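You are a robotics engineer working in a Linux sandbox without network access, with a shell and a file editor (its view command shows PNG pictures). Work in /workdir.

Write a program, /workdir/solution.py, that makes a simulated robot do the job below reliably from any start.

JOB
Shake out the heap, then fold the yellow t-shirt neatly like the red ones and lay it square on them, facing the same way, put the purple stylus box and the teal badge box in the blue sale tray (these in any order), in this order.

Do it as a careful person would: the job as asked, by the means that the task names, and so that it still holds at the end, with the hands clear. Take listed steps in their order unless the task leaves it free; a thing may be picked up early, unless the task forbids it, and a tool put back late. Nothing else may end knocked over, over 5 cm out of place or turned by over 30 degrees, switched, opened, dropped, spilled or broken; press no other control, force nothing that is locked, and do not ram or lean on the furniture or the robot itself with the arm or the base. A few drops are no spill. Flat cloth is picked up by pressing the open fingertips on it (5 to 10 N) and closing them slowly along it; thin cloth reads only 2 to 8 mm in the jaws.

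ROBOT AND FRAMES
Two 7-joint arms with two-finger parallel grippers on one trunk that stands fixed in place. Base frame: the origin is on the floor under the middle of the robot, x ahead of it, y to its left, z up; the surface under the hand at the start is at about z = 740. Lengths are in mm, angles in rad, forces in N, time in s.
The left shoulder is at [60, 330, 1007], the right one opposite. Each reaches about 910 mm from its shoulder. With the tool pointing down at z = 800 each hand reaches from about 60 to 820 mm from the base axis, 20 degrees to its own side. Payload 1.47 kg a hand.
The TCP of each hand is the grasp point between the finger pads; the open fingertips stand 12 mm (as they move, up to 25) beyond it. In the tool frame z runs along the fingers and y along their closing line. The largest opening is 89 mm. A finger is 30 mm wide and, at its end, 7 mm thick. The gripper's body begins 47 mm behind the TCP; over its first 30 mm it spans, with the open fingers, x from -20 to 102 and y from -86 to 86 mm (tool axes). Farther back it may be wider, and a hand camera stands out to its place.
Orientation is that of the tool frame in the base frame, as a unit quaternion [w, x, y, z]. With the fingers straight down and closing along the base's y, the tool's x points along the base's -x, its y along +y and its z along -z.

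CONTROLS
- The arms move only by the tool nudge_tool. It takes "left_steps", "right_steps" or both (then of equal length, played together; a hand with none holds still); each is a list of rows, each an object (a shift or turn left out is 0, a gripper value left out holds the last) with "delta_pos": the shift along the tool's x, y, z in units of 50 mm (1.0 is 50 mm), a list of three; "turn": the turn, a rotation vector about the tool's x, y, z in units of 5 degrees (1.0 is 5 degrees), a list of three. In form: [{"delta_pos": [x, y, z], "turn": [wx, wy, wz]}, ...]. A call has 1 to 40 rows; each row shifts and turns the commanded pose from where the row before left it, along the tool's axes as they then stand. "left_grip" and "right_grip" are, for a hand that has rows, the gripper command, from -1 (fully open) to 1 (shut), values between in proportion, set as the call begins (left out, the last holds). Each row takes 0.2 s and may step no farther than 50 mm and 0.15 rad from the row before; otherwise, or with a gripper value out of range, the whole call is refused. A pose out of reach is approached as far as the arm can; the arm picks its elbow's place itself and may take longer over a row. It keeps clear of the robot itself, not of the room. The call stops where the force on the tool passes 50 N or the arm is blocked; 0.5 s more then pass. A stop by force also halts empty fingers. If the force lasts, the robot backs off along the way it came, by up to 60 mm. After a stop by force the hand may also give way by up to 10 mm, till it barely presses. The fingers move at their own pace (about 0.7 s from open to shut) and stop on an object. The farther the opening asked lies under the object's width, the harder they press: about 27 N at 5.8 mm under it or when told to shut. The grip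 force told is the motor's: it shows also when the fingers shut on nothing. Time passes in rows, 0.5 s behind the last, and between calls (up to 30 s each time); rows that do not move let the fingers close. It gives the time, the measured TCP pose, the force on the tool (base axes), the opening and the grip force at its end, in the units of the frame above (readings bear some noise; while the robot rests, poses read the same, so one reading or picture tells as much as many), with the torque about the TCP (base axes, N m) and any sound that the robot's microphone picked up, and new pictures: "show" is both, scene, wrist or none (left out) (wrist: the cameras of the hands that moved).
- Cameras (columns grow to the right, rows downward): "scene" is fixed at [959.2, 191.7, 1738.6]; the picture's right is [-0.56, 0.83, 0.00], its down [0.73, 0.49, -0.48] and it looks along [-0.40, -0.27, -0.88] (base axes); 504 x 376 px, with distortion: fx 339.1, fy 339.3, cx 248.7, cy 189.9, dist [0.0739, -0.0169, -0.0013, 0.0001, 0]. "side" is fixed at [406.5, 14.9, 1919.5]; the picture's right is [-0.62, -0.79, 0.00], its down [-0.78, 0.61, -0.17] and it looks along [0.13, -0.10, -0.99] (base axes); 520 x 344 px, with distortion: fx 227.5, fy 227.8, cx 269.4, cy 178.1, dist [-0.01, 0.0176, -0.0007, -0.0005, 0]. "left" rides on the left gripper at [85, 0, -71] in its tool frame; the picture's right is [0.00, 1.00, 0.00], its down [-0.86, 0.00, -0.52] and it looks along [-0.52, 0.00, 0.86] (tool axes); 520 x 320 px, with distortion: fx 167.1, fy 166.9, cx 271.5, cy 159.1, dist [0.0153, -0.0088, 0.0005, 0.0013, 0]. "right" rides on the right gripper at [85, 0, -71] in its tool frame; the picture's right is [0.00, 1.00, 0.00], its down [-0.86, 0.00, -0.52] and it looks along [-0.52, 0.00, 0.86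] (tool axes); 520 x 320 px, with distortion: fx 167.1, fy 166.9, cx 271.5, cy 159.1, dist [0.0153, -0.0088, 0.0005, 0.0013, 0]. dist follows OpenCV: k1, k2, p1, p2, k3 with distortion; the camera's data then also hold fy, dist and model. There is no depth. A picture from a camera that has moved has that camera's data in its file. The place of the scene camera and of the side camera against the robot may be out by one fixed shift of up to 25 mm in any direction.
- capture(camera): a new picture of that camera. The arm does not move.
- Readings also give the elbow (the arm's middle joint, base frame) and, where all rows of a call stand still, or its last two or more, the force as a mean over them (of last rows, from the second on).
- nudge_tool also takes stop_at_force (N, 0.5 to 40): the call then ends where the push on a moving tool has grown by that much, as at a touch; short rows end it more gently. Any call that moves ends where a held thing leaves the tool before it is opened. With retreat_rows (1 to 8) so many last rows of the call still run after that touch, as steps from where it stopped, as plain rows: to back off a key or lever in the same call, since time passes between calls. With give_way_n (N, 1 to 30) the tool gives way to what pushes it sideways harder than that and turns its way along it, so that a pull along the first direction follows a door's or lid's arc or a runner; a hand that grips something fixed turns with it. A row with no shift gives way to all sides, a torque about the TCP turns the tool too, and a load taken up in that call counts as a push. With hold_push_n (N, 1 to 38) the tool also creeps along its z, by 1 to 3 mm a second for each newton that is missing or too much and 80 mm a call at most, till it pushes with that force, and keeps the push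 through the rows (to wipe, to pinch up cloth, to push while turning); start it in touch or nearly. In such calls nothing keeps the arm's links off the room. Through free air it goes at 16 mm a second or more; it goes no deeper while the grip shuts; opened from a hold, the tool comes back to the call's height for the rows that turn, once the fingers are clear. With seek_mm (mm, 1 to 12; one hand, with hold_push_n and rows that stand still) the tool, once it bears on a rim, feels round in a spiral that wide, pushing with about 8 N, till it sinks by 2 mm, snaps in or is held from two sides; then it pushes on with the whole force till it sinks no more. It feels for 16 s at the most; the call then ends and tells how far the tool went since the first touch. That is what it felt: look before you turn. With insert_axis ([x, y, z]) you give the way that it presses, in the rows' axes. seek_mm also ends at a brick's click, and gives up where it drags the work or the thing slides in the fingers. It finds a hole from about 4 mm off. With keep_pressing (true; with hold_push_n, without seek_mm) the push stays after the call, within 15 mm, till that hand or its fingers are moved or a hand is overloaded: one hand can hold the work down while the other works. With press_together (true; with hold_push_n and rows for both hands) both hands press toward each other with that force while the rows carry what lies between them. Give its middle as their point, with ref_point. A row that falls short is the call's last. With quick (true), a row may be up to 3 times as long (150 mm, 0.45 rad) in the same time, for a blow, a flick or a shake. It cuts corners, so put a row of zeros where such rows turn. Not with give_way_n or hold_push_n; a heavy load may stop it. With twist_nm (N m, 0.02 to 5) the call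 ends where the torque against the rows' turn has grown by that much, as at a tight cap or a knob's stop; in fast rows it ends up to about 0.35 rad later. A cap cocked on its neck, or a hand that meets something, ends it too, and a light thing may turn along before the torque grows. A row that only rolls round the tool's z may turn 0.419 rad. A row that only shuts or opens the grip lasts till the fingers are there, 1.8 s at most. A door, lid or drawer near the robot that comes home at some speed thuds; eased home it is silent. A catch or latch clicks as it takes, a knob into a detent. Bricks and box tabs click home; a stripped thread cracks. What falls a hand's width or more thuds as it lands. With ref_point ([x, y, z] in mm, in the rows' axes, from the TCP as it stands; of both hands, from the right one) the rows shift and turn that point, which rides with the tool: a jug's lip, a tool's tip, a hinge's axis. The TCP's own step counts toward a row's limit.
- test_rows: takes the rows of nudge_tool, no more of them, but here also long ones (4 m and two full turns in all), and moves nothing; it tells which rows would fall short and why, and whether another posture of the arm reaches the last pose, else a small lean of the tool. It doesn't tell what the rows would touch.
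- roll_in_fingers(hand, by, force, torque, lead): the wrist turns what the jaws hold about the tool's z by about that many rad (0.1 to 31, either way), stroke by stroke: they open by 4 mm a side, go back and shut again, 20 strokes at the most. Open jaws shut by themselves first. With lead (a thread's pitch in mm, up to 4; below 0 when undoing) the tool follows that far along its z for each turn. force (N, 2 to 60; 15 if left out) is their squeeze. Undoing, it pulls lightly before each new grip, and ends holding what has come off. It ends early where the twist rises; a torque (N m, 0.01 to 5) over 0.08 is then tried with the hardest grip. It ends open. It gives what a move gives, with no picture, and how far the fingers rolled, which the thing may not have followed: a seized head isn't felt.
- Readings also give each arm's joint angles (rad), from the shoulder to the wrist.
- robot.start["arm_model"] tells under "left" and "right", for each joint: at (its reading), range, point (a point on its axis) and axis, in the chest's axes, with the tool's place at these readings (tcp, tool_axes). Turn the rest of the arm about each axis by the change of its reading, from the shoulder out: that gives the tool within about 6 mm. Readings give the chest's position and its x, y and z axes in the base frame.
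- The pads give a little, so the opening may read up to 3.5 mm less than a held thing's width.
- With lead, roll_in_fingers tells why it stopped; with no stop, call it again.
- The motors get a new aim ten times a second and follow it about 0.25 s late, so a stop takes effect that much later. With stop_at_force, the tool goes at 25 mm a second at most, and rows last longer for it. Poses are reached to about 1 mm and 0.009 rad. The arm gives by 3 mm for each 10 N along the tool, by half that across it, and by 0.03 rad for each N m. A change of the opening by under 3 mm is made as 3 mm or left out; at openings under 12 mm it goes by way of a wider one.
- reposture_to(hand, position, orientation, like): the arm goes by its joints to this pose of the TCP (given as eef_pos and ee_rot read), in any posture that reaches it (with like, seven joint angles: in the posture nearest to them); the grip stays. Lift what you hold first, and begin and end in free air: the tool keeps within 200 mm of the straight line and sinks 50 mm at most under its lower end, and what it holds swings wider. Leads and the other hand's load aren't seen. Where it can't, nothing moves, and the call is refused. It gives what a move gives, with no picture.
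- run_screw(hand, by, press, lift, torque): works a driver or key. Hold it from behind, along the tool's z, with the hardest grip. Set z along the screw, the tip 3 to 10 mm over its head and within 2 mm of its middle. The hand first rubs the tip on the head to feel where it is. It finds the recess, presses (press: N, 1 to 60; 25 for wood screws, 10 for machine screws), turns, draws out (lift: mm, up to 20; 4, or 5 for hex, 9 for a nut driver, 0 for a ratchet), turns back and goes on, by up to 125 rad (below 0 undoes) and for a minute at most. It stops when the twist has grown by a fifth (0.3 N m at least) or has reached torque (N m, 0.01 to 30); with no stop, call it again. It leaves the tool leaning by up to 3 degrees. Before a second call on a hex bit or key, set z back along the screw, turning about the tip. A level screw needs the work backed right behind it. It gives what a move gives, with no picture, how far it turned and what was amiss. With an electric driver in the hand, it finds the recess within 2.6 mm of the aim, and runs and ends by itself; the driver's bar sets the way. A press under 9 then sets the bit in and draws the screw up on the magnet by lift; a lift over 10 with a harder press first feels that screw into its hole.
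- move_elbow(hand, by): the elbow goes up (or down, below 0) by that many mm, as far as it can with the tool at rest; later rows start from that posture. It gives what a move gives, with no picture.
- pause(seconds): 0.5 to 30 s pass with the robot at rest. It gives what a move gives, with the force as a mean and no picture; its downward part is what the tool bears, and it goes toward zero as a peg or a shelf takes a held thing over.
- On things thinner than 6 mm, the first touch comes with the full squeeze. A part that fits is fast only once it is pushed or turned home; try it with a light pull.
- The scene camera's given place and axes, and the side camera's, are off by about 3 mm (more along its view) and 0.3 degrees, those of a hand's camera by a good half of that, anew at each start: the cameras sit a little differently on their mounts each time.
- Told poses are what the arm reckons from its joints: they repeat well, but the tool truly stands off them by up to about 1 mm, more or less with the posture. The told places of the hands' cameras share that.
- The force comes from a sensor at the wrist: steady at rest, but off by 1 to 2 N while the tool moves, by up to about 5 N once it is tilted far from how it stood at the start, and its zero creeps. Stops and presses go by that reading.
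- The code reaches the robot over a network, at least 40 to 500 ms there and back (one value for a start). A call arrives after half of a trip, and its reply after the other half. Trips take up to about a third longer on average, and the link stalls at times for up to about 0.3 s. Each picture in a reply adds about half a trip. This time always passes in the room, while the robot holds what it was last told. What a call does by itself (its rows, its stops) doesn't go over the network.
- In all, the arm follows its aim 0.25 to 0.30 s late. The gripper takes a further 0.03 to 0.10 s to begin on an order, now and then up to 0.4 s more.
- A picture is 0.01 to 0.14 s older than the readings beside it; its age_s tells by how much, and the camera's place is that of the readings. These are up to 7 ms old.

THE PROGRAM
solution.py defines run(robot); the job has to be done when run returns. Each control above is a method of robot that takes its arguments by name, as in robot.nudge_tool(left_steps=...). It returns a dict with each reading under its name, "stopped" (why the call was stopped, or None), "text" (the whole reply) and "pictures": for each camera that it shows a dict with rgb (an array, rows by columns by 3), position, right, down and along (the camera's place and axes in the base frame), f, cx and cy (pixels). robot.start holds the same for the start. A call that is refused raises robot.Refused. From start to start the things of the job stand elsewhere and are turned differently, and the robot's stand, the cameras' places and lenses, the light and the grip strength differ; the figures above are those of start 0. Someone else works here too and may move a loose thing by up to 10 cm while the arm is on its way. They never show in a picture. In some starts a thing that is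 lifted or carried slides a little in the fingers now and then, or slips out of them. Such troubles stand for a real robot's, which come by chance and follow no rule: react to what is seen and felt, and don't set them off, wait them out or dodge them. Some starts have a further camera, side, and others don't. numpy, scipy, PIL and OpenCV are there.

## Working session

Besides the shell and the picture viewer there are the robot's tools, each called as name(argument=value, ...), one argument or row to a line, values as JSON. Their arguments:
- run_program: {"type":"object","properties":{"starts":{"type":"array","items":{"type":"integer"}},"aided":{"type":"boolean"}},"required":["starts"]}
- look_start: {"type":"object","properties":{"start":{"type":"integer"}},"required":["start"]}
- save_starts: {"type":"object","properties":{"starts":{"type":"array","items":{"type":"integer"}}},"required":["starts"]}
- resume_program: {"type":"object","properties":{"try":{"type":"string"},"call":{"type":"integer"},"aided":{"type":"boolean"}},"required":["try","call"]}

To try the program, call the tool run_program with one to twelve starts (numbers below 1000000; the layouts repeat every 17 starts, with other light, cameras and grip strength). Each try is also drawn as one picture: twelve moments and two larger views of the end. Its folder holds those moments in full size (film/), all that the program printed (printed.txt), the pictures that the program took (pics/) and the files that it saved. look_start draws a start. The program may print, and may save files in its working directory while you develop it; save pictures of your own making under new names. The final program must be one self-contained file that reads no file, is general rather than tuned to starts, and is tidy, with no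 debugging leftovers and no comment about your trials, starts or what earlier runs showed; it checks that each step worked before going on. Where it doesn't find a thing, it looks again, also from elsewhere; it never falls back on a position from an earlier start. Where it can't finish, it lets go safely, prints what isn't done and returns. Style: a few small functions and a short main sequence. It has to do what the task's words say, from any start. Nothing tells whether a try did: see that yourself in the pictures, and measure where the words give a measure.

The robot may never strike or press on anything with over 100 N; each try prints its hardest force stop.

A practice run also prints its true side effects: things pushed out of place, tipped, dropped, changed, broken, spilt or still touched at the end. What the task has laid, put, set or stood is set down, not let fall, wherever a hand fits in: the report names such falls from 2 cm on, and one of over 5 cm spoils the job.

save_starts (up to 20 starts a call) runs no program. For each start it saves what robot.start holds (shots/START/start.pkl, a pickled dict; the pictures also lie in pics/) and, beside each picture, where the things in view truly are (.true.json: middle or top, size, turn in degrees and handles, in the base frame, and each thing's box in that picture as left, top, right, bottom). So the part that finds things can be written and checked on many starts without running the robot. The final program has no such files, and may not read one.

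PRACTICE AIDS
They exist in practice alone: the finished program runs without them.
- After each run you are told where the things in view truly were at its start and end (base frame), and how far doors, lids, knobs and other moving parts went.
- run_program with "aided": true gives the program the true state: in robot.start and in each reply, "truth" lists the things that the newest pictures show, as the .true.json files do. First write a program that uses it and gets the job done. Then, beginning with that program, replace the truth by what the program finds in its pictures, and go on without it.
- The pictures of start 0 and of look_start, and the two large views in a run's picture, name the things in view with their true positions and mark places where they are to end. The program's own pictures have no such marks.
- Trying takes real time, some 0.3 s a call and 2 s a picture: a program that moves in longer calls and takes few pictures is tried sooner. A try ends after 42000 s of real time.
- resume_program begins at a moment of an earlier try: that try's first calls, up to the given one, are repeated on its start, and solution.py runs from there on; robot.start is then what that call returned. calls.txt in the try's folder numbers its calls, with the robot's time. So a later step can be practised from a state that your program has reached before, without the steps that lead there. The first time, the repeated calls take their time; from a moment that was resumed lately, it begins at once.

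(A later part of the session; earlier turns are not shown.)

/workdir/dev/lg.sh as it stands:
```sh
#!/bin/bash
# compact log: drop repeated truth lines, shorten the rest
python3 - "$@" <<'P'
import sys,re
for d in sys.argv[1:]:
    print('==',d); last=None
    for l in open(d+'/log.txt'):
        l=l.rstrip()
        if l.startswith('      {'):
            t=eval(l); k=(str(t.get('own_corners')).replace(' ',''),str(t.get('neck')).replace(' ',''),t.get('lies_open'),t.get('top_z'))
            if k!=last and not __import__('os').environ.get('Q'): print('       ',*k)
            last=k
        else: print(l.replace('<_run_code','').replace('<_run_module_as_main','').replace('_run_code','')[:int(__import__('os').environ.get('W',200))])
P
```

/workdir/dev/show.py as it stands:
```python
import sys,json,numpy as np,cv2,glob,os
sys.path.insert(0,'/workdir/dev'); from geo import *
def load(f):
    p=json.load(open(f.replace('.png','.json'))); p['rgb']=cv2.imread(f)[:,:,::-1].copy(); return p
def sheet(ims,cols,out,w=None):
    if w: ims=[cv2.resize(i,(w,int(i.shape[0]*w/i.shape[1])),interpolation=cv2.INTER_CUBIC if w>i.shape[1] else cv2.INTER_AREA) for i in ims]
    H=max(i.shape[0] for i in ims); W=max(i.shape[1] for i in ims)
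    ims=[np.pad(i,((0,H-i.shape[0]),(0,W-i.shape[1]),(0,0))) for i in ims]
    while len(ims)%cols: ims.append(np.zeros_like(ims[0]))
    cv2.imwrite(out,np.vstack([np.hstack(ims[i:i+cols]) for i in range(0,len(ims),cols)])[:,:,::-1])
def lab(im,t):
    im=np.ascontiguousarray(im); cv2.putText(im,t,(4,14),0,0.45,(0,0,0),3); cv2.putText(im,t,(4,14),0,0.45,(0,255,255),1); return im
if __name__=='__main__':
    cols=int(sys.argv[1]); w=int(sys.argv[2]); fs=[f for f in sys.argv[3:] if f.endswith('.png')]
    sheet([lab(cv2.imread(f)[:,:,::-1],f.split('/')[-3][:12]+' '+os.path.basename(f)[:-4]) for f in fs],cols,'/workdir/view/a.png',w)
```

```bash
cd /workdir; W=230 dev/lg.sh runs/009*; cat /tmp/p1?.log; ls runs/009*/pics/*.png | tr '\n' ' '; python3 dev/show.py 3 620 $(ls runs/009*/pics/*left.png | tail -9) $(ls runs/009*/pics/*right.png | tail -2)
```

```text
== runs/009_start1
1 14:25 unwind rows=0 t=77.9 real=6 L[450,330,1050] F[0,0,0] w57.9 R[451,-150,1149] F[2,1,0] w58.2
        [[706,169,746],[637,-175,742],[345,-181,760],[397,128,769]] [354,101,751] 0.69 786
2 14:25 unwind rows=0 t=80.2 real=8 L[450,330,1050] F[0,0,0] w57.9 R[450,-329,1050] F[0,0,0] w58.2
3 14:25 photograph<search<find_pile rows=4 t=82.5 real=9 R[375,-400,1076] F[3,1,-1] w89.0
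4 14:25 photograph<search<find_tray rows=4 t=84.1 real=6 L[374,400,1076] F[1,0,-1] w89.0
block [ 396. -364.] 0.8 217x196 255.86299604200576 30.397530295762067 31.095060591524145
5 14:25 photograph<look_at_shirt rows=5 t=86.0 real=9 L[459,161,1150] F[0,0,-1] w89.0 R[459,-99,1149] F[2,1,-1] w89.0
shirt [668.  -5.] 168.2 score 0.28 flat False print False cuffs [-128.  297.] [238. 289.]
6 14:25 pinch<lay_from_hem rows=8 t=88.6 real=19 L[694,146,766] F[0,0,1] w44.5 R[632,-154,766] F[0,0,4] w44.8
        [[702,170,742],[636,-176,745],[345,-181,760],[397,128,769]] [354,101,751] 0.69 786
7 14:26 pinch<lay_from_hem rows=2 t=90.7 real=54 L[693,146,777] F[0,0,0] w3.5 R[630,-154,775] F[0,0,0] w2.9
        [[699,168,751],[627,-167,754],[364,-183,759],[412,125,768]] [370,99,751] 0.67 781
8 14:29 carry<lay_from_hem rows=37 t=98.9 real=146 L[719,188,769] F[0,0,0] w3.5 R[718,-127,769] F[0,0,4] w2.9
        [[720,210,743],[717,-139,747],[400,-190,741],[398,250,741]] [281,38,742] 0.88 769
9 14:30 release<lay_from_hem rows=4 t=101.7 real=44 L[718,188,858] F[0,0,0] w43.5 R[718,-127,857] F[0,0,0] w43.5
        [[729,205,742],[731,-124,742],[400,-190,741],[398,250,741]] [281,38,742] 0.9 769
10 14:30 photograph<look_at_shirt<see rows=7 t=103.8 real=7 L[458,160,1149] F[0,0,-1] w89.0 R[458,-99,1149] F[1,0,0] w89.0
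hem found True
shirt [735.  25.] 179.6 score 0.59 flat True print False cuffs [-236.  327.] [220. 340.]
11 14:30 pinch<draw_out_sleeves rows=8 t=106.3 real=16 L[401,253,766] F[0,0,2] w40.3 R[384,-184,767] F[-1,0,5] w40.0
        [[729,205,742],[731,-124,742],[399,-191,741],[398,251,741]] [281,38,742] 0.9 763
12 14:33 pinch<draw_out_sleeves rows=2 t=112.3 real=171 L[402,253,778] F[0,0,0] w3.8 R[384,-184,777] F[0,0,0] w3.5
        [[729,205,742],[731,-124,742],[384,-191,751],[402,255,751]] [282,38,742] 0.89 777
13 14:34 carry<draw_out_sleeves rows=3 t=114.4 real=56 L[402,269,769] F[0,0,0] w3.8 R[387,-216,769] F[0,0,2] w3.5
        [[728,206,743],[731,-124,742],[387,-223,743],[402,271,743]] [289,26,743] 0.89 767
14 14:34 release<draw_out_sleeves rows=4 t=116.3 real=43 L[401,269,860] F[0,0,0] w40.0 R[387,-215,859] F[0,0,0] w39.7
        [[728,206,743],[731,-124,742],[398,-223,741],[394,270,741]] [285,27,742] 0.91 764
15 14:35 photograph<look_at_shirt<see rows=7 t=118.4 real=10 L[459,162,1150] F[0,0,-1] w89.0 R[459,-100,1149] F[2,0,0] w89.0
hem found True
shirt [737.  26.] 180.4 score 0.59 flat True print False cuffs [-254.  335.] [250. 336.]
16 14:35 pinch<fold_over<fold_side rows=8 t=120.9 real=25 L[404,-199,772] F[1,-1,2] w44.5 R[714,-122,767] F[-1,0,5] w44.2
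        [[728,206,743],[735,-122,742],[398,-225,741],[394,270,741]] [285,27,742] 0.92 762
17 14:39 pinch<fold_over<fold_side rows=2 t=127.3 real=238 L[405,-199,782] F[1,0,0] w4.5 R[713,-123,776] F[0,0,0] w3.8
        [[734,190,743],[729,-123,759],[411,-218,747],[397,264,741]] [285,23,742] 0.9 774
18 14:40 carry<fold_over<fold_side rows=9 t=129.8 real=71 L[403,17,779] F[2,-1,1] w3.8 R[712,-55,776] F[-1,0,4] w3.8
        [[734,190,743],[728,-54,760],[407,-4,749],[398,264,741]] [280,29,742] 0.69 774
19 14:41 fold_over<fold_side rows=6 t=132.4 real=48 L[402,63,868] F[1,0,0] w35.8 R[710,-11,862] F[0,0,-1] w35.8
        [[734,191,743],[729,-36,762],[396,2,749],[398,264,741]] [280,29,742] 0.69 777
20 14:41 photograph<look_at_shirt rows=5 t=135.0 real=9 L[460,161,1149] F[1,0,-1] w88.3 R[459,-100,1149] F[1,0,0] w89.0
edge 93.22566229334483
21 14:41 pinch<fold_over<fold_side rows=7 t=137.8 real=14 L[708,180,766] F[0,0,3] w44.2 R[406,245,770] F[2,0,1] w44.2
        [[738,192,742],[729,-36,762],[396,2,749],[399,264,741]] [280,29,742] 0.69 777
22 14:44 pinch<fold_over<fold_side rows=2 t=144.5 real=140 L[708,182,778] F[0,0,0] w2.6 R[406,244,780] F[2,0,-1] w5.1
        [[739,194,754],[736,-27,761],[401,5,749],[411,251,752]] [285,31,742] 0.69 777
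23 14:45 carry<fold_over<fold_side rows=7 t=146.6 real=53 L[710,118,775] F[0,0,0] w2.6 R[406,51,779] F[2,0,1] w5.8
        [[741,129,752],[737,-27,761],[392,-9,752],[411,57,750]] [284,28,742] 0.52 775
24 14:45 fold_over<fold_side rows=6 t=148.5 real=47 L[708,73,865] F[0,0,0] w36.5 R[407,5,868] F[2,0,0] w35.5
        [[732,127,755],[748,-19,761],[408,-60,749],[408,22,758]] [295,-42,742] 0.52 780
25 14:46 photograph<look_at_shirt rows=5 t=151.0 real=14 L[459,161,1150] F[1,0,-1] w89.0 R[460,-100,1149] F[1,1,0] w89.0
block [523.   4.] 12.3 459x195
26 14:46 pinch<fold_over<fold_in_half rows=11 t=154.3 real=21 L[729,119,768] F[0,0,1] w49.9 R[756,-19,769] F[2,0,1] w49.9
        [[732,127,756],[748,-13,758],[408,-60,749],[408,22,758]] [295,-42,742] 0.52 780
27 14:47 pinch<fold_over<fold_in_half rows=2 t=156.9 real=77 L[728,119,780] F[0,-1,0] w2.9 R[756,-19,779] F[2,2,-1] w4.8
        [[727,123,777],[748,-24,772],[417,-53,749],[414,32,752]] [304,-36,742] 0.52 779
28 14:49 carry<fold_over<fold_in_half rows=14 t=160.4 real=97 L[328,31,785] F[0,-1,0] w2.9 R[356,-104,786] F[2,1,-1] w4.8
        [[328,34,782],[348,-110,779],[392,-65,749],[404,18,753]] [287,-27,742] 0.26 796
29 14:50 fold_over<fold_in_half rows=6 t=162.3 real=42 L[285,21,875] F[0,0,0] w35.8 R[311,-114,876] F[2,0,-1] w35.5
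        [[279,32,749],[284,-123,754],[388,-65,749],[396,19,752]] [281,-32,742] 0.27 794
30 14:50 photograph<look_at_shirt rows=10 t=165.1 real=17 L[460,162,1150] F[1,0,-1] w89.0 R[459,-100,1149] F[1,1,0] w89.0
        [[279,32,749],[284,-123,753],[388,-65,749],[396,19,752]] [281,-32,742] 0.27 794
block [394. -34.] 5.5 219x203
31 14:50 pinch<stack rows=8 t=167.6 real=21 L[488,49,773] F[0,0,3] w60.2 R[501,-98,769] F[0,0,4] w60.2
        [[280,33,749],[286,-123,755],[388,-64,749],[397,19,752]] [282,-31,742] 0.27 789
32 14:51 pinch<stack rows=2 t=169.3 real=54 L[488,49,783] F[1,-1,0] w7.0 R[501,-98,780] F[0,0,1] w7.7
        [[301,36,748],[310,-124,755],[410,-63,749],[417,20,752]] [303,-30,742] 0.24 789
33 14:53 carry<stack rows=17 t=173.3 real=108 L[510,-284,1058] F[1,-1,0] w7.0 R[511,-437,1055] F[0,0,0] w7.7
0 the shirt could not be spread out flat 9 106 193 han spr spr spr spr spr spr spr spr
1 the shirt could not be spread out flat 9 130 230 han spr tur spr spr spr spr spr spr
2 the shirt could not be spread out flat 9 137 217 han spr spr lay lay spr spr spr spr
3 the shirt could not be spread out flat 9 144 238 han spr spr spr spr spr spr spr spr
4 the pile of red shirts is not in sight 0 0 1 
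5 the shirt could not be spread out flat 9 117 168 han spr spr spr spr spr lay tur lay
6 the yellow shirt is not in sight 4 67 124 han spr spr spr
7 the shirt could not be spread out flat 9 140 247 han spr spr spr spr spr spr spr spr
8 the pile of red shirts is not in sight 0 0 0 
9 the shirt could not be spread out flat 9 130 219 han spr spr spr spr spr spr spr spr
10 the shirt could not be spread out flat 9 142 241 han spr spr spr spr spr spr spr spr
11 the shirt could not be spread out flat 9 104 164 han spr spr spr spr spr spr spr lay
12 the yellow shirt is not in sight 8 113 181 han spr spr spr spr spr spr spr
13 the shirt could not be spread out flat 9 134 220 han spr lay lay spr spr spr spr spr
runs/009_start1/pics/040_left.png runs/009_start1/pics/040_right.png runs/009_start1/pics/040_scene.png runs/009_start1/pics/043_right.png runs/009_start1/pics/045_left.png runs/009_start1/pics/046_left.png runs/009_start1/pics/046_right.png runs/009_start1/pics/053_left.png runs/009_start1/pics/053_right.png runs/009_start1/pics/060_left.png runs/009_start1/pics/060_right.png runs/009_start1/pics/067_left.png runs/009_start1/pics/067_right.png runs/009_start1/pics/074_left.png runs/009_start1/pics/074_right.png runs/009_start1/pics/080_left.png runs/009_start1/pics/080_right.png runs/009_start1/pics/088_left.png runs/009_start1/pics/088_right.png runs/009_start1/pics/089_right.png Traceback (most recent call last):
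  File "<stdin>", line 7, in <module>
  File "<string>", line 1
    {'centre': [506,-360,943],'corners': [[528,-274,1008],[451,-284,860],[454,-446,850],[522,-449,1009]],'top_z': 1066,'own_corners': [[476,-298,848],[481,-430,824],[509,-400,887],[505,-305,926]],'lies_open': 09,'neck': [519,-361,811]}
                                                                                                                                                                                                                 ^
SyntaxError: leading zeros in decimal integer literals are not permitted; use an 0o prefix for octal integers
```

View /workdir/view/a.png

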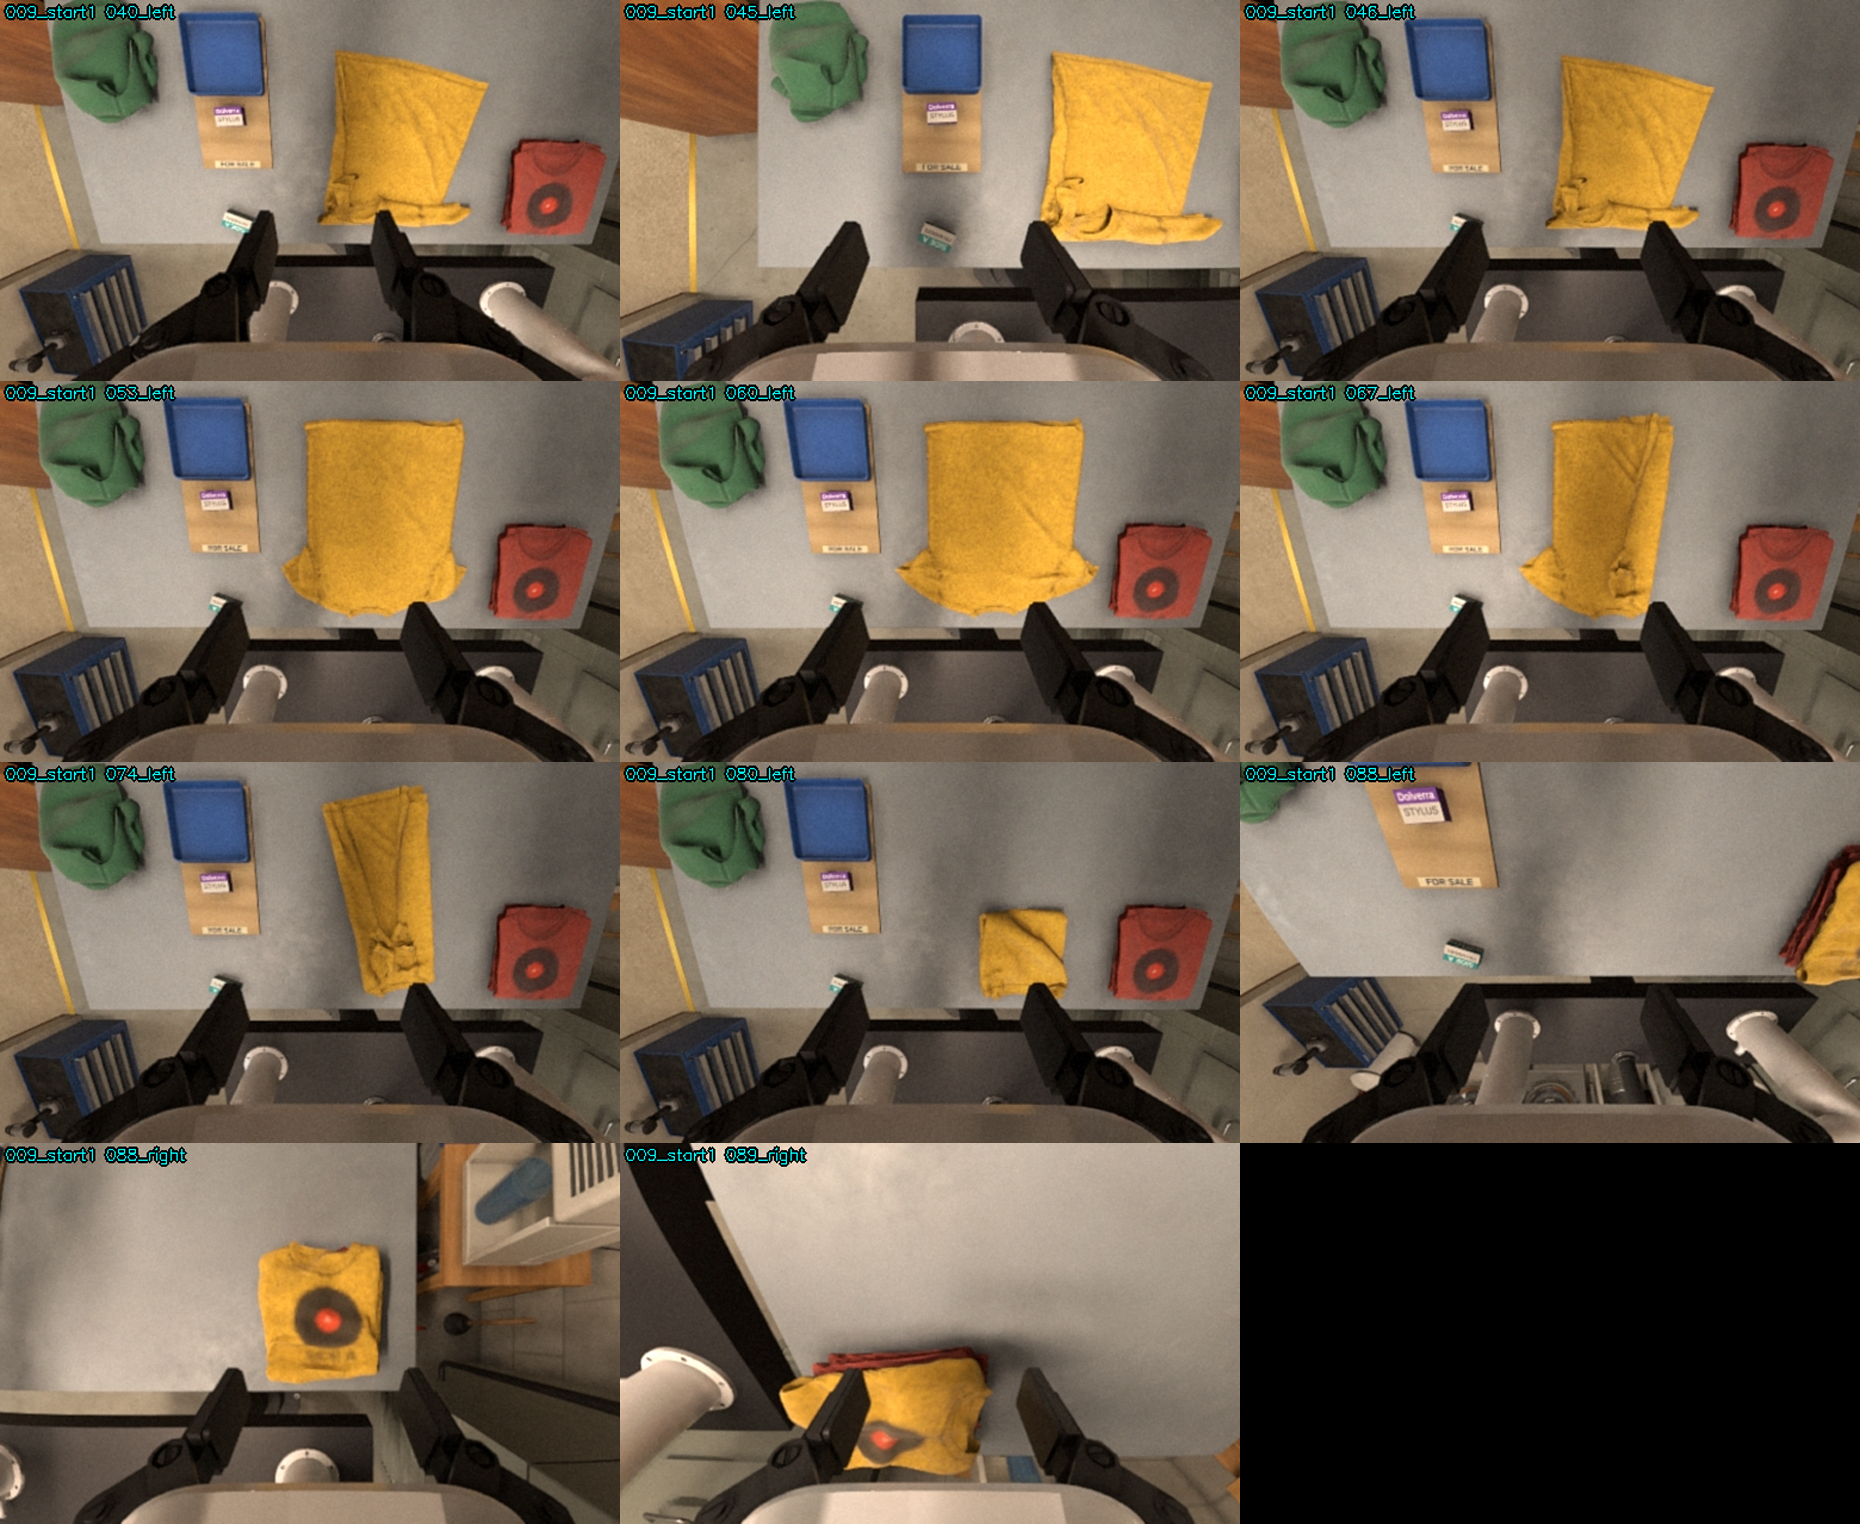

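```bash
cd /workdir; ls; wc -l src/*; cat src/a_head.py src/b_arms.py src/c_see.py
```

```text
dev
pics
runs
shots
sim
solution.py
src
src_v1
start0
view
   53 src/a_head.py
  130 src/b_arms.py
  124 src/c_see.py
   89 src/c_shape.py
  110 src/c_things.py
   88 src/d_grip.py
  129 src/d_open.py
   62 src/e_fold.py
   63 src/f_boxes.py
  848 total
"""Shakes out a t-shirt, folds it, lays it on the pile of red ones and puts two boxes in the sale tray.

Lengths are in mm and angles in degrees, in the base frame. A hand's pose is (x, y, z, heading, tilt):
the place of its shut fingertips, the direction in which its camera stands out (the jaws close across
it), and how far the fingers swing toward that direction.
"""
import itertools

import cv2
import numpy as np
from scipy import ndimage, optimize
from scipy.spatial.transform import Rotation

HANDS = ("left", "right")
SIDE = {"left": 1, "right": -1}
SHOULDER = {hand: np.array([60.0, 330.0 * SIDE[hand], 1007.0]) for hand in HANDS}
TABLE = 740.0
JAWS = 89.0
FINGERTIP = 25.0
PILE_HEIGHT = 41.0
TRAY_RIM = 37.0


class Trouble(Exception):
    """A step that could not be done."""


# ---------------------------------------------------------------- plane geometry

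def unit(v):
    return v / np.linalg.norm(v, axis=-1, keepdims=True)


def bearing(v):
    return np.degrees(np.arctan2(v[1], v[0]))


def toward(angle):
    return np.array([np.cos(np.radians(angle)), np.sin(np.radians(angle))])


def wrap(angle, period=360.0):
    return (angle + period / 2) % period - period / 2


def across(v):
    return np.array([-v[1], v[0]])


def distance(a, b):
    return np.linalg.norm(np.subtract(a, b), axis=-1)


# ---------------------------------------------------------------- arms

def pose(point, height, heading, tilt=0.0):
    return np.array([point[0], point[1], TABLE + height, heading, tilt])


def raised(at, rise):
    return at + [0, 0, rise, 0, 0]


def outward(hand, point):
    """The heading at which the wrist is in the middle of its range."""
    return bearing(point[:2] - SHOULDER[hand][:2])


def overreach(hand, tips, fingers):
    """How far the wrist would be beyond its easy reach."""
    wrist = tips - 272 * fingers - SHOULDER[hand]
    along = (wrist * fingers).sum(-1)
    aside = np.sqrt(np.maximum((wrist ** 2).sum(-1) - along ** 2, 0))
    return np.hypot(along, aside - 76) - 618


def frames(hand, poses):
    """TCP places and rotations of poses; the tool leans outward as far as its reach needs."""
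    tips = poses[:, :3]
    upright = Rotation.from_euler("ZXY", np.c_[poses[:, 3], np.full(len(poses), 180), poses[:, 4]], degrees=True)
    axis = unit(np.cross(tips - SHOULDER[hand], [0, 0, 1]))
    fingers = upright.apply([0, 0, 1])
    lean = np.zeros(len(poses))
    for _ in range(40):
        leaning = Rotation.from_rotvec(axis * lean[:, None]).apply(fingers)
        excess = np.maximum(overreach(hand, tips, leaning), 0)
        if excess.max() < 0.5:
            break
        lean = np.minimum(lean + excess / 400, 1.4)
    rotations = Rotation.from_rotvec(axis * lean[:, None]) * upright
    return tips - FINGERTIP * rotations.apply([0, 0, 1]), rotations


class Arms:
    """Moves the hands through poses and keeps the last readings."""

    def __init__(self, robot):
        self.robot, self.reply = robot, robot.start
        self.pose, self.aim = {}, {}
        for hand in HANDS:
            self.unwind(hand)

    def unwind(self, hand):
        """Brings an arm, by its joints, to a posture with every joint near the middle of its range."""
        self.pose[hand] = pose([450, SHOULDER[hand][1]], 285, 0)
        self.reply = self.robot.reposture_to(hand=hand, position=[450, SHOULDER[hand][1], TABLE + 285 + FINGERTIP],
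                                             orientation=[0, 1, 0, 0], like=[0, -0.3, 0, 2.11, 0, 1.33, 0])
        self.aim[hand] = self.measured(hand)

    def measured(self, hand):
        return np.array(self.reply[hand + "_eef_pos"], float), Rotation.from_quat(np.roll(self.reply[hand + "_ee_rot"], -1))

    def tip(self, hand):
        place, rotation = self.measured(hand)
        return place + rotation.apply([0, 0, FINGERTIP])

    def width(self, hand):
        return self.reply[hand + "_width"]

    def force(self, hand):
        return np.array(self.reply[hand + "_wrist_force"])

    def shifted(self, hand, dx=0.0, dy=0.0, dz=0.0):
        return self.pose[hand] + [dx, dy, dz, 0, 0]

    def timed(self, paths, speeds):
        """Cuts paths of equally many poses into rows of 0.2 s that are played together."""
        paths = {hand: np.atleast_2d(path) for hand, path in paths.items()}
        share = np.linspace(0, 1, 17)
        rows = {hand: [] for hand in paths}
        for k, speed in enumerate(np.broadcast_to(speeds, max(map(len, paths.values())))):
            ends = {hand: (path[k - 1] if k else self.pose[hand], path[k]) for hand, path in paths.items()}
            cost = np.full(len(share) - 1, 1e-6)
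            for hand, (a, b) in ends.items():
                places, rotations = frames(hand, a + share[:, None] * (b - a))
                turns = (rotations[:-1].inv() * rotations[1:]).magnitude()
                cost = np.max([cost, distance(places[1:], places[:-1]) / (0.2 * speed), turns / min(0.36, speed / 800 + 0.08)], 0)
            spent = np.r_[0, np.cumsum(cost)]
            marks = np.interp(np.linspace(0, spent[-1], int(spent[-1] + 0.97) + 1 + (spent[-1] < 0.03))[1:], spent, share)
            for hand, (a, b) in ends.items():
                rows[hand].extend(a + marks[:, None] * (b - a))
        return {hand: np.array(poses) for hand, poses in rows.items()}

    def steps(self, rows):
        """Poses as the robot's rows: shifts and turns in the tool's own axes."""
        call = {}
        for hand, poses in rows.items():
            places, rotations = frames(hand, poses)
            before = Rotation.concatenate([self.aim[hand][1], rotations])[:-1].inv()
            shifts = before.apply(np.diff(np.vstack([self.aim[hand][0], places]), axis=0)) / 50
            turns = (before * rotations).as_rotvec(degrees=True) / 5
            call[hand + "_steps"] = [{"delta_pos": s.round(6).tolist(), "turn": t.round(6).tolist()} for s, t in zip(shifts, turns)]
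        return call

    def play(self, rows, opening, options):
        """One call of the robot. Tells whether the hands got to their last poses."""
        call = self.steps(rows)
        quick = any(np.linalg.norm(row["delta_pos"]) > 0.998 or np.linalg.norm(row["turn"]) > 1.71 for steps in call.values() for row in steps)
        if opening is not None:
            call.update({hand + "_grip": 1 - 2 * opening / JAWS for hand in rows})
        self.reply = self.robot.nudge_tool(quick=quick, **call, **options)
        arrived = True
        for hand, poses in rows.items():
            places, rotations = frames(hand, poses[-1:])
            if not self.reply["stopped"] and distance(places[0], self.measured(hand)[0]) < 15:
                self.pose[hand], self.aim[hand] = poses[-1], (places[0], rotations[0])
            else:
                passed = np.vstack([self.pose[hand], poses])
                nearest = passed[distance(passed[:, :3], self.tip(hand)).argmin()]
                self.pose[hand], self.aim[hand] = np.r_[self.tip(hand), nearest[3:]], self.measured(hand)
                arrived = False
        return arrived

    def attempt(self, paths, speed=500, opening=None, **options):
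        """Takes each hand through its poses, at one speed (mm/s) or one for each leg. Tells whether it got there."""
        rows = self.timed(paths, speed)
        return all(self.play({hand: poses[first:first + 40] for hand, poses in rows.items()}, opening, options)
                   for first in range(0, max(map(len, rows.values())), 40))

    def move(self, paths, speed=500, opening=None, **options):
        if not self.attempt(paths, speed, opening, **options):
            raise Trouble("an arm was held up: " + (self.reply["stopped"] or "it fell short"))

# ---------------------------------------------------------------- pictures

def project(picture, points):
    """The pixels at which a camera sees points; those behind it or far aside land outside the picture."""
    rays = points - np.asarray(picture["position"])
    depth = np.maximum(rays @ np.asarray(picture["along"]), 1e-3)
    x, y = rays @ np.asarray(picture["right"]) / depth, rays @ np.asarray(picture["down"]) / depth
    k1, k2, p1, p2, k3 = picture.get("dist", [0] * 5)
    r2 = np.minimum(x * x + y * y, 4)
    gain = 1 + r2 * (k1 + r2 * (k2 + r2 * k3))
    u = picture["f"] * (x * gain + 2 * p1 * x * y + p2 * (r2 + 2 * x * x)) + picture["cx"]
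    v = picture.get("fy", picture["f"]) * (y * gain + p1 * (r2 + 2 * y * y) + 2 * p2 * x * y) + picture["cy"]
    return np.where((r2 < 4)[..., None], np.stack([u, v], -1), -99).astype(np.float32)


def hand_mask(picture, opening):
    """The pixels of a hand camera that its own gripper covers."""
    mask = np.zeros(picture["rgb"].shape[:2], np.uint8)
    camera = dict(picture, position=[85, 0, -71], right=[0, 1, 0], down=[-0.856, 0, -0.517], along=[-0.517, 0, 0.856])
    inner, end = opening / 2 - 3, FINGERTIP + 3 - 13 * (opening / JAWS) ** 2.6
    for side in (-1, 1):
        for section in ([(inner, end), (inner + 14, end), (inner, -22), (inner + 27, -22)],
                        [(inner, -18), (inner + 30, -18), (10, -47), (inner + 45, -47)]):
            corners = np.array([[x, side * y, z] for x in (-18, 18) for y, z in section])
            cv2.fillConvexPoly(mask, cv2.convexHull(project(camera, corners).astype(np.int32)), 1)
    mask[int(picture["cy"] + 0.68 * picture["f"]):] = 1
    return mask


class Plan:
    """A square patch of a level plane as a picture: rows run along x and columns along y."""

    def __init__(self, middle, size, height, step=2.0):
        self.origin, self.step = np.asarray(middle, float)[:2] - size / 2, step
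        ticks = np.arange(0, size, step)
        self.x, self.y = np.meshgrid(self.origin[0] + ticks, self.origin[1] + ticks, indexing="ij")
        self.points = np.dstack([self.x, self.y, np.full_like(self.x, TABLE + height)])

    def view(self, picture):
        """The picture as seen from straight above, and which of it the camera saw."""
        pixels = project(picture, self.points)
        return (cv2.remap(picture["rgb"], pixels, None, cv2.INTER_LINEAR, borderMode=cv2.BORDER_REPLICATE),
                ndimage.binary_erosion(cv2.remap(1 - picture["covered"], pixels, None, cv2.INTER_NEAREST)))

    def cells(self, points):
        return (np.asarray(points) - self.origin) / self.step

    def sample(self, image, points):
        return ndimage.map_coordinates(image, np.moveaxis(self.cells(points), -1, 0), order=1, mode="nearest")

    def outline(self, mask):
        contours = cv2.findContours(mask.astype(np.uint8), cv2.RETR_EXTERNAL, cv2.CHAIN_APPROX_NONE)[0]
        return max(contours, key=cv2.contourArea)[:, 0, ::-1] * self.step + self.origin


def developed(picture, opening):
    """A hand camera's picture in which the grey table top has 1 in each colour, with the pixels that the gripper covers."""
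    rgb, covered = picture["rgb"].astype(np.float32) + 1, hand_mask(picture, opening)
    r, g, b = np.moveaxis(rgb, -1, 0)
    grey = (r > 70) & (np.abs(b / r - 0.9) < 0.15) & (np.abs(g / r - 0.95) < 0.1) & (covered == 0)
    return dict(picture, rgb=rgb / (np.median(rgb[grey], 0) if grey.any() else 150), covered=covered)


def photograph(arms, poses):
    """Lifts the hands, takes them to poses, open, and gives the pictures of their cameras."""
    lifted = {hand: raised(arms.pose[hand], max(0, min(at[2], TABLE + 200) - arms.pose[hand][2])) for hand, at in poses.items()}
    arms.move({hand: [lifted[hand], at, at] for hand, at in poses.items()}, 600, JAWS, show="wrist")
    return [developed(arms.reply["pictures"][hand], arms.width(hand)) for hand in poses]


def overhead(point, distance_up):
    """The pose from which a hand's camera looks straight down on a point."""
    return pose(np.subtract(point, [23, 0]), distance_up - 126, 0, 31)


def largest(mask, reach=1):
    """The biggest patch of a mask, taking as one what lies within reach cells."""
    labels = ndimage.label(ndimage.binary_dilation(mask, iterations=reach))[0]
    return mask & (labels == np.bincount(labels[mask], minlength=1).argmax())


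class Sight:
    """The yellow shirt as it lies: its mask, print and outline, and how far each point of the table is outside it."""

    def __init__(self, pictures, middle, size=900, height=4):
        self.plan = plan = Plan(middle, size, height)
        self.views = [plan.view(picture) for picture in pictures]
        seen = np.array([seen for _, seen in self.views])
        r, g, b = np.moveaxis([rgb for rgb, _ in self.views], -1, 0)

        def agreed(masks):
            return np.where(seen, masks, True).all(0) & seen.any(0)

        core = largest(ndimage.binary_opening(agreed((b < 0.4 * r) & (g > 0.62 * r)), iterations=2), 4)
        if core.sum() * plan.step ** 2 < 5000:
            raise Trouble("the yellow shirt is not in sight")
        hull = cv2.fillConvexPoly(np.zeros(core.shape, np.uint8), cv2.convexHull(np.argwhere(core)[:, ::-1]), 1) > 0
        tinted = agreed(b < 0.78 * r) & hull
        self.ink = ndimage.binary_opening(tinted & agreed((b > 0.45 * r) & (r < 1) | (g < 0.6 * r)), iterations=3)
        cloth = agreed((b < 0.52 * r) & (g > 0.56 * r)) & ndimage.binary_dilation(core, iterations=3)
        self.mask = ndimage.binary_fill_holes(ndimage.binary_closing(cloth | tinted & ndimage.binary_dilation(self.ink, iterations=6), iterations=2))
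        self.outline = plan.outline(self.mask)
        self.area = self.mask.sum() * plan.step ** 2
        self.middle = plan.points[self.mask][:, :2].mean(0)
        self.outside = plan.step * (ndimage.distance_transform_edt(~self.mask) - ndimage.distance_transform_edt(self.mask) + np.where(self.mask, 0.5, -0.5))

    def gap(self, points):
        return self.plan.sample(self.outside, points)

    def tips(self, radius=36):
        """The corners of the outline: where little of a disc around it is cloth."""
        disc = cv2.getStructuringElement(cv2.MORPH_ELLIPSE, (2 * round(radius / self.plan.step) + 1,) * 2).astype(np.float32)
        share = self.plan.sample(cv2.filter2D(self.mask.astype(np.float32), -1, disc / disc.sum()), self.outline)
        return self.outline[(share < 0.39) & (share == ndimage.minimum_filter1d(share, 25, mode="wrap"))]

    def farthest(self, point):
        return self.outline[distance(self.outline, point).argmax()]

    def inward(self, point, radius=45):
        """The direction from a point of the outline into the cloth."""
        near = self.mask & (distance(self.plan.points[..., :2], point) < radius)
        return unit(self.plan.points[near][:, :2].mean(0) - point)
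```

```bash
cd /workdir; cat src/c_shape.py src/c_things.py
```

```text
# ---------------------------------------------------------------- the shirt's shape

# The cut of one half of the shirt, as (across, up from the hem).
HEM, ARMPIT, CUFF_LOW, CUFF_TOP, NECK, NAPE = np.array([(174, 0), (172, 287), (226, 264), (272, 362), (52, 467), (0, 453)], float)
CUT = np.array([HEM, ARMPIT, CUFF_LOW, CUFF_TOP, NECK, NAPE] + [p * [-1, 1] for p in (NECK, CUFF_TOP, CUFF_LOW, ARMPIT, HEM)])
PRINT = np.array([0.0, 317.0])


def border(polygon, step=8.0):
    """Evenly spaced points along a polygon, and the outward direction at each."""
    points, normals = [], []
    for a, b in zip(polygon, np.roll(polygon, -1, 0)):
        count = max(1, round(distance(a, b) / step))
        points.extend(a + (np.arange(count)[:, None] + 0.5) / count * (b - a))
        normals.extend([-across(unit(b - a))] * count)
    return np.array(points), np.array(normals)


EDGE, NORMALS = border(CUT)


class Frame:
    """A place of the cut on the table: where the middle of its hem is, and the bearing from there to its collar."""

    def __init__(self, sight, origin, angle):
        self.sight, self.origin, self.angle = sight, origin, angle

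    @property
    def axes(self):
        return np.array([toward(self.angle + 90), toward(self.angle)])

    def at(self, points):
        return self.origin + np.asarray(points) @ self.axes

    def local(self, points):
        return (np.asarray(points) - self.origin) @ self.axes.T

    def extreme(self, direction, around, radius):
        """Of the outline near a point of the cut, the point that lies farthest in a direction; all in the cut's frame."""
        outline = self.local(self.sight.outline)
        gaps = distance(outline, around)
        near = outline[gaps < max(radius, gaps.min() + 5)]
        return near[(near @ direction).argmax()]

    def matches(self, points, normals):
        """For points of an edge, how well the outline follows it there, from 0 to 1."""
        inner, on, outer = (self.sight.gap(self.at(points + offset * normals)) for offset in (-6, 0, 6))
        return np.exp(-(on / 11) ** 2) * np.clip((outer - inner) / 12, 0, 1) ** 2

    def ink(self):
        return self.local(self.sight.plan.points[self.sight.ink][:, :2])

    def shows_print(self):
        return (distance(self.ink(), PRINT) < 85).sum() > 400


def find_hem(sight):
    """The frame of the straightest edge that has the hem's length, a corner at each end and the body behind it, if there is one."""
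    best, found = 0.6, None
    edge = np.linspace(HEM * [-0.85, 1], HEM * [0.85, 1], 30)
    flanks = np.array([(side * (HEM[0] + 22), v) for side in (-1, 1) for v in range(0, 160, 20)])
    for a, b in itertools.permutations(sight.tips(), 2):
        if abs(distance(a, b) - 2 * HEM[0] + 10) < 28:
            frame = Frame(sight, (a + b) / 2, bearing(b - a) + 90)
            bulge = np.clip(-np.median(sight.gap(frame.at(edge))), -6, 16)
            score = (frame.matches(edge - [0, bulge], np.array([0, -1])).mean() * (sight.gap(frame.at(edge * 0.7 + [0, 60])) < 0).mean()
                     * (sight.gap(frame.at(flanks)) > 0).mean())
            if score > best and (frame.ink()[:, 1] < 150).sum() < 400:
                best, found = score, frame
    return found


def fit_shirt(hem):
    """Shifts a frame till the cut follows the outline best."""
    def placed(change):
        return Frame(hem.sight, hem.origin + change[:2], hem.angle + change[2])

    best = optimize.minimize(lambda change: -placed(change).matches(EDGE, NORMALS).mean(), np.zeros(3), method="Nelder-Mead",
                             options=dict(initial_simplex=np.vstack([np.zeros(3), np.diag([8, 8, 2])]), xatol=0.2, fatol=0.001))
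    return placed(best.x)


def lies_flat(shirt):
    """Whether the outline follows the cut along both sides of the body and round the collar."""
    matches = shirt.matches(EDGE, NORMALS)
    u, v = EDGE.T
    return all(matches[part].mean() > 0.45 for part in ((u > 160) & (v < 250), (u < -160) & (v < 250), (np.abs(u) < 110) & (v > 400)))


# ---------------------------------------------------------------- pile, tray and boxes

def red(r, g, b):
    return (g < 0.52 * r) & (b < 0.5 * r) & (b > 0.62 * g)


def blue(r, g, b):
    return (r < 0.72 * b) & (g < 0.82 * b) & (r < g)


def purple(r, g, b):
    return (g < 0.8 * b) & (g < 0.9 * r) & (r < 1.08 * b) & (b > 0.3)


def teal(r, g, b):
    return (r < 0.8 * g) & (np.abs(b - g) < 0.13 * g) & (g > 0.35)


BOXES = {"purple stylus box": (purple, 60, 40, 24), "teal badge box": (teal, 70, 40, 28)}


class Block:
    """The rectangle along which most of an outline runs; its axis is the side that points most nearly ahead."""

    def __init__(self, outline):
        self.middle, _, angle = cv2.minAreaRect(outline.astype(np.float32))
        self.angle = wrap(angle, 90)
        for _ in range(3):
            points = self.local(outline)
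            reach = np.abs(points).max(0)
            edges, slopes = [], []
            for k, sign in ((0, -1), (0, 1), (1, -1), (1, 1)):
                side = points[(sign * points[:, k] > 0) & (np.abs(points[:, 1 - k]) < 0.7 * reach[1 - k])]
                halves = [np.median(half, 0) for half in np.array_split(side[side[:, 1 - k].argsort()], 2)]
                edges.append(np.median(side[:, k]))
                slopes.append((2 * k - 1) * (halves[1] - halves[0])[k] / (halves[1] - halves[0])[1 - k])
            self.middle = self.at(np.mean(edges[:2]), np.mean(edges[2:]))
            self.angle += np.degrees(np.mean(slopes[2:]))
        self.length, self.width = edges[1] - edges[0], edges[3] - edges[2]

    def at(self, ahead, left):
        return self.middle + ahead * toward(self.angle) + left * toward(self.angle + 90)

    def local(self, points):
        return (np.asarray(points) - self.middle) @ np.array([toward(self.angle), toward(self.angle + 90)]).T

    def beyond(self, points):
        """How far points lie outside it."""
        return (np.abs(self.local(points)) - [self.length / 2, self.width / 2]).max(-1)


def find_block(picture, colour, height, sizes):
    """The biggest patch of a colour, if it is seen whole and its sides lie within sizes."""
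    plan = Plan(picture["position"], 1000, height)
    rgb, seen = plan.view(picture)
    mask = largest(ndimage.binary_opening(colour(*np.moveaxis(rgb, -1, 0)) & seen, iterations=2))
    if mask.sum() * plan.step ** 2 < sizes[0] ** 2 / 2 or (ndimage.binary_dilation(mask, iterations=2) & ~seen).any():
        return None
    block = Block(plan.outline(mask))
    return block if all(sizes[0] < side < sizes[1] for side in (block.length, block.width)) else None


def find_box(picture, name):
    """The middle of a box's lid and the bearing of its long side. The lid has a band of colour beside a white label."""
    colour, length, width, height = BOXES[name]
    plan = Plan(picture["position"], 1000, height + 7)
    rgb, seen = plan.view(picture)
    patch = largest(ndimage.binary_opening(colour(*np.moveaxis(rgb, -1, 0)) & seen), 4)
    if patch.sum() * plan.step ** 2 < 120:
        return None
    plan = Plan(plan.points[patch].mean(0), 170, height + 7, 1.0)
    rgb, seen = plan.view(picture)
    tinted = colour(*np.moveaxis(rgb, -1, 0)).astype(np.float32)
    bright = np.log(np.maximum(rgb[..., 2], 0.3))
    stencil = Plan([0, 0], 101, 0, 1.0)
    best = (0.0,)
    for angle in range(0, 360, 3):
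        along, aside = (stencil.points[..., :2] @ toward(angle + turn) for turn in (0, 90))
        out = np.maximum(np.abs(along) - length / 2, np.abs(aside) - width / 2)
        band, label, rim, ring = (np.float32(part / part.sum()) for part in (
            (out < 0) & (aside > 0.08 * width), (out < 0) & (aside < 0.08 * width), (out < 0) & (out > -5), (out > 0) & (out < 6)))
        scores = cv2.matchTemplate(tinted, band - label, cv2.TM_CCORR) + cv2.matchTemplate(bright, (rim + label) / 2 - ring, cv2.TM_CCORR)
        best = max(best, (scores.max(), *np.unravel_index(scores.argmax(), scores.shape), angle))
    if best[0] < 0.4:
        return None
    middle = plan.origin + np.array(best[1:3]) + 50.5
    return (middle, best[3]) if seen[distance(plan.points[..., :2], middle) < length / 2].all() else None


def search(arms, hand, points, distance_up, finder, name):
    """Looks down on one point after another till the finder sees what it seeks."""
    for point in points:
        found = finder(photograph(arms, {hand: overhead(point, distance_up)})[0])
        if found is not None:
            return found
    raise Trouble(f"the {name} is not in sight")


def half_of_table(hand):
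    return [(x, y * SIDE[hand]) for x, y in ((410, 400), (530, 380), (380, 540), (400, 240), (650, 400), (500, 0))]


def find_pile(arms, guesses=()):
    return search(arms, "right", [*guesses, *half_of_table("right")], 440, lambda picture: find_block(picture, red, PILE_HEIGHT, (170, 290)), "pile of red shirts")


def find_tray(arms, guesses=()):
    return search(arms, "left", [*guesses, *half_of_table("left")], 440, lambda picture: find_block(picture, blue, TRAY_RIM, (120, 200)), "blue tray")
```

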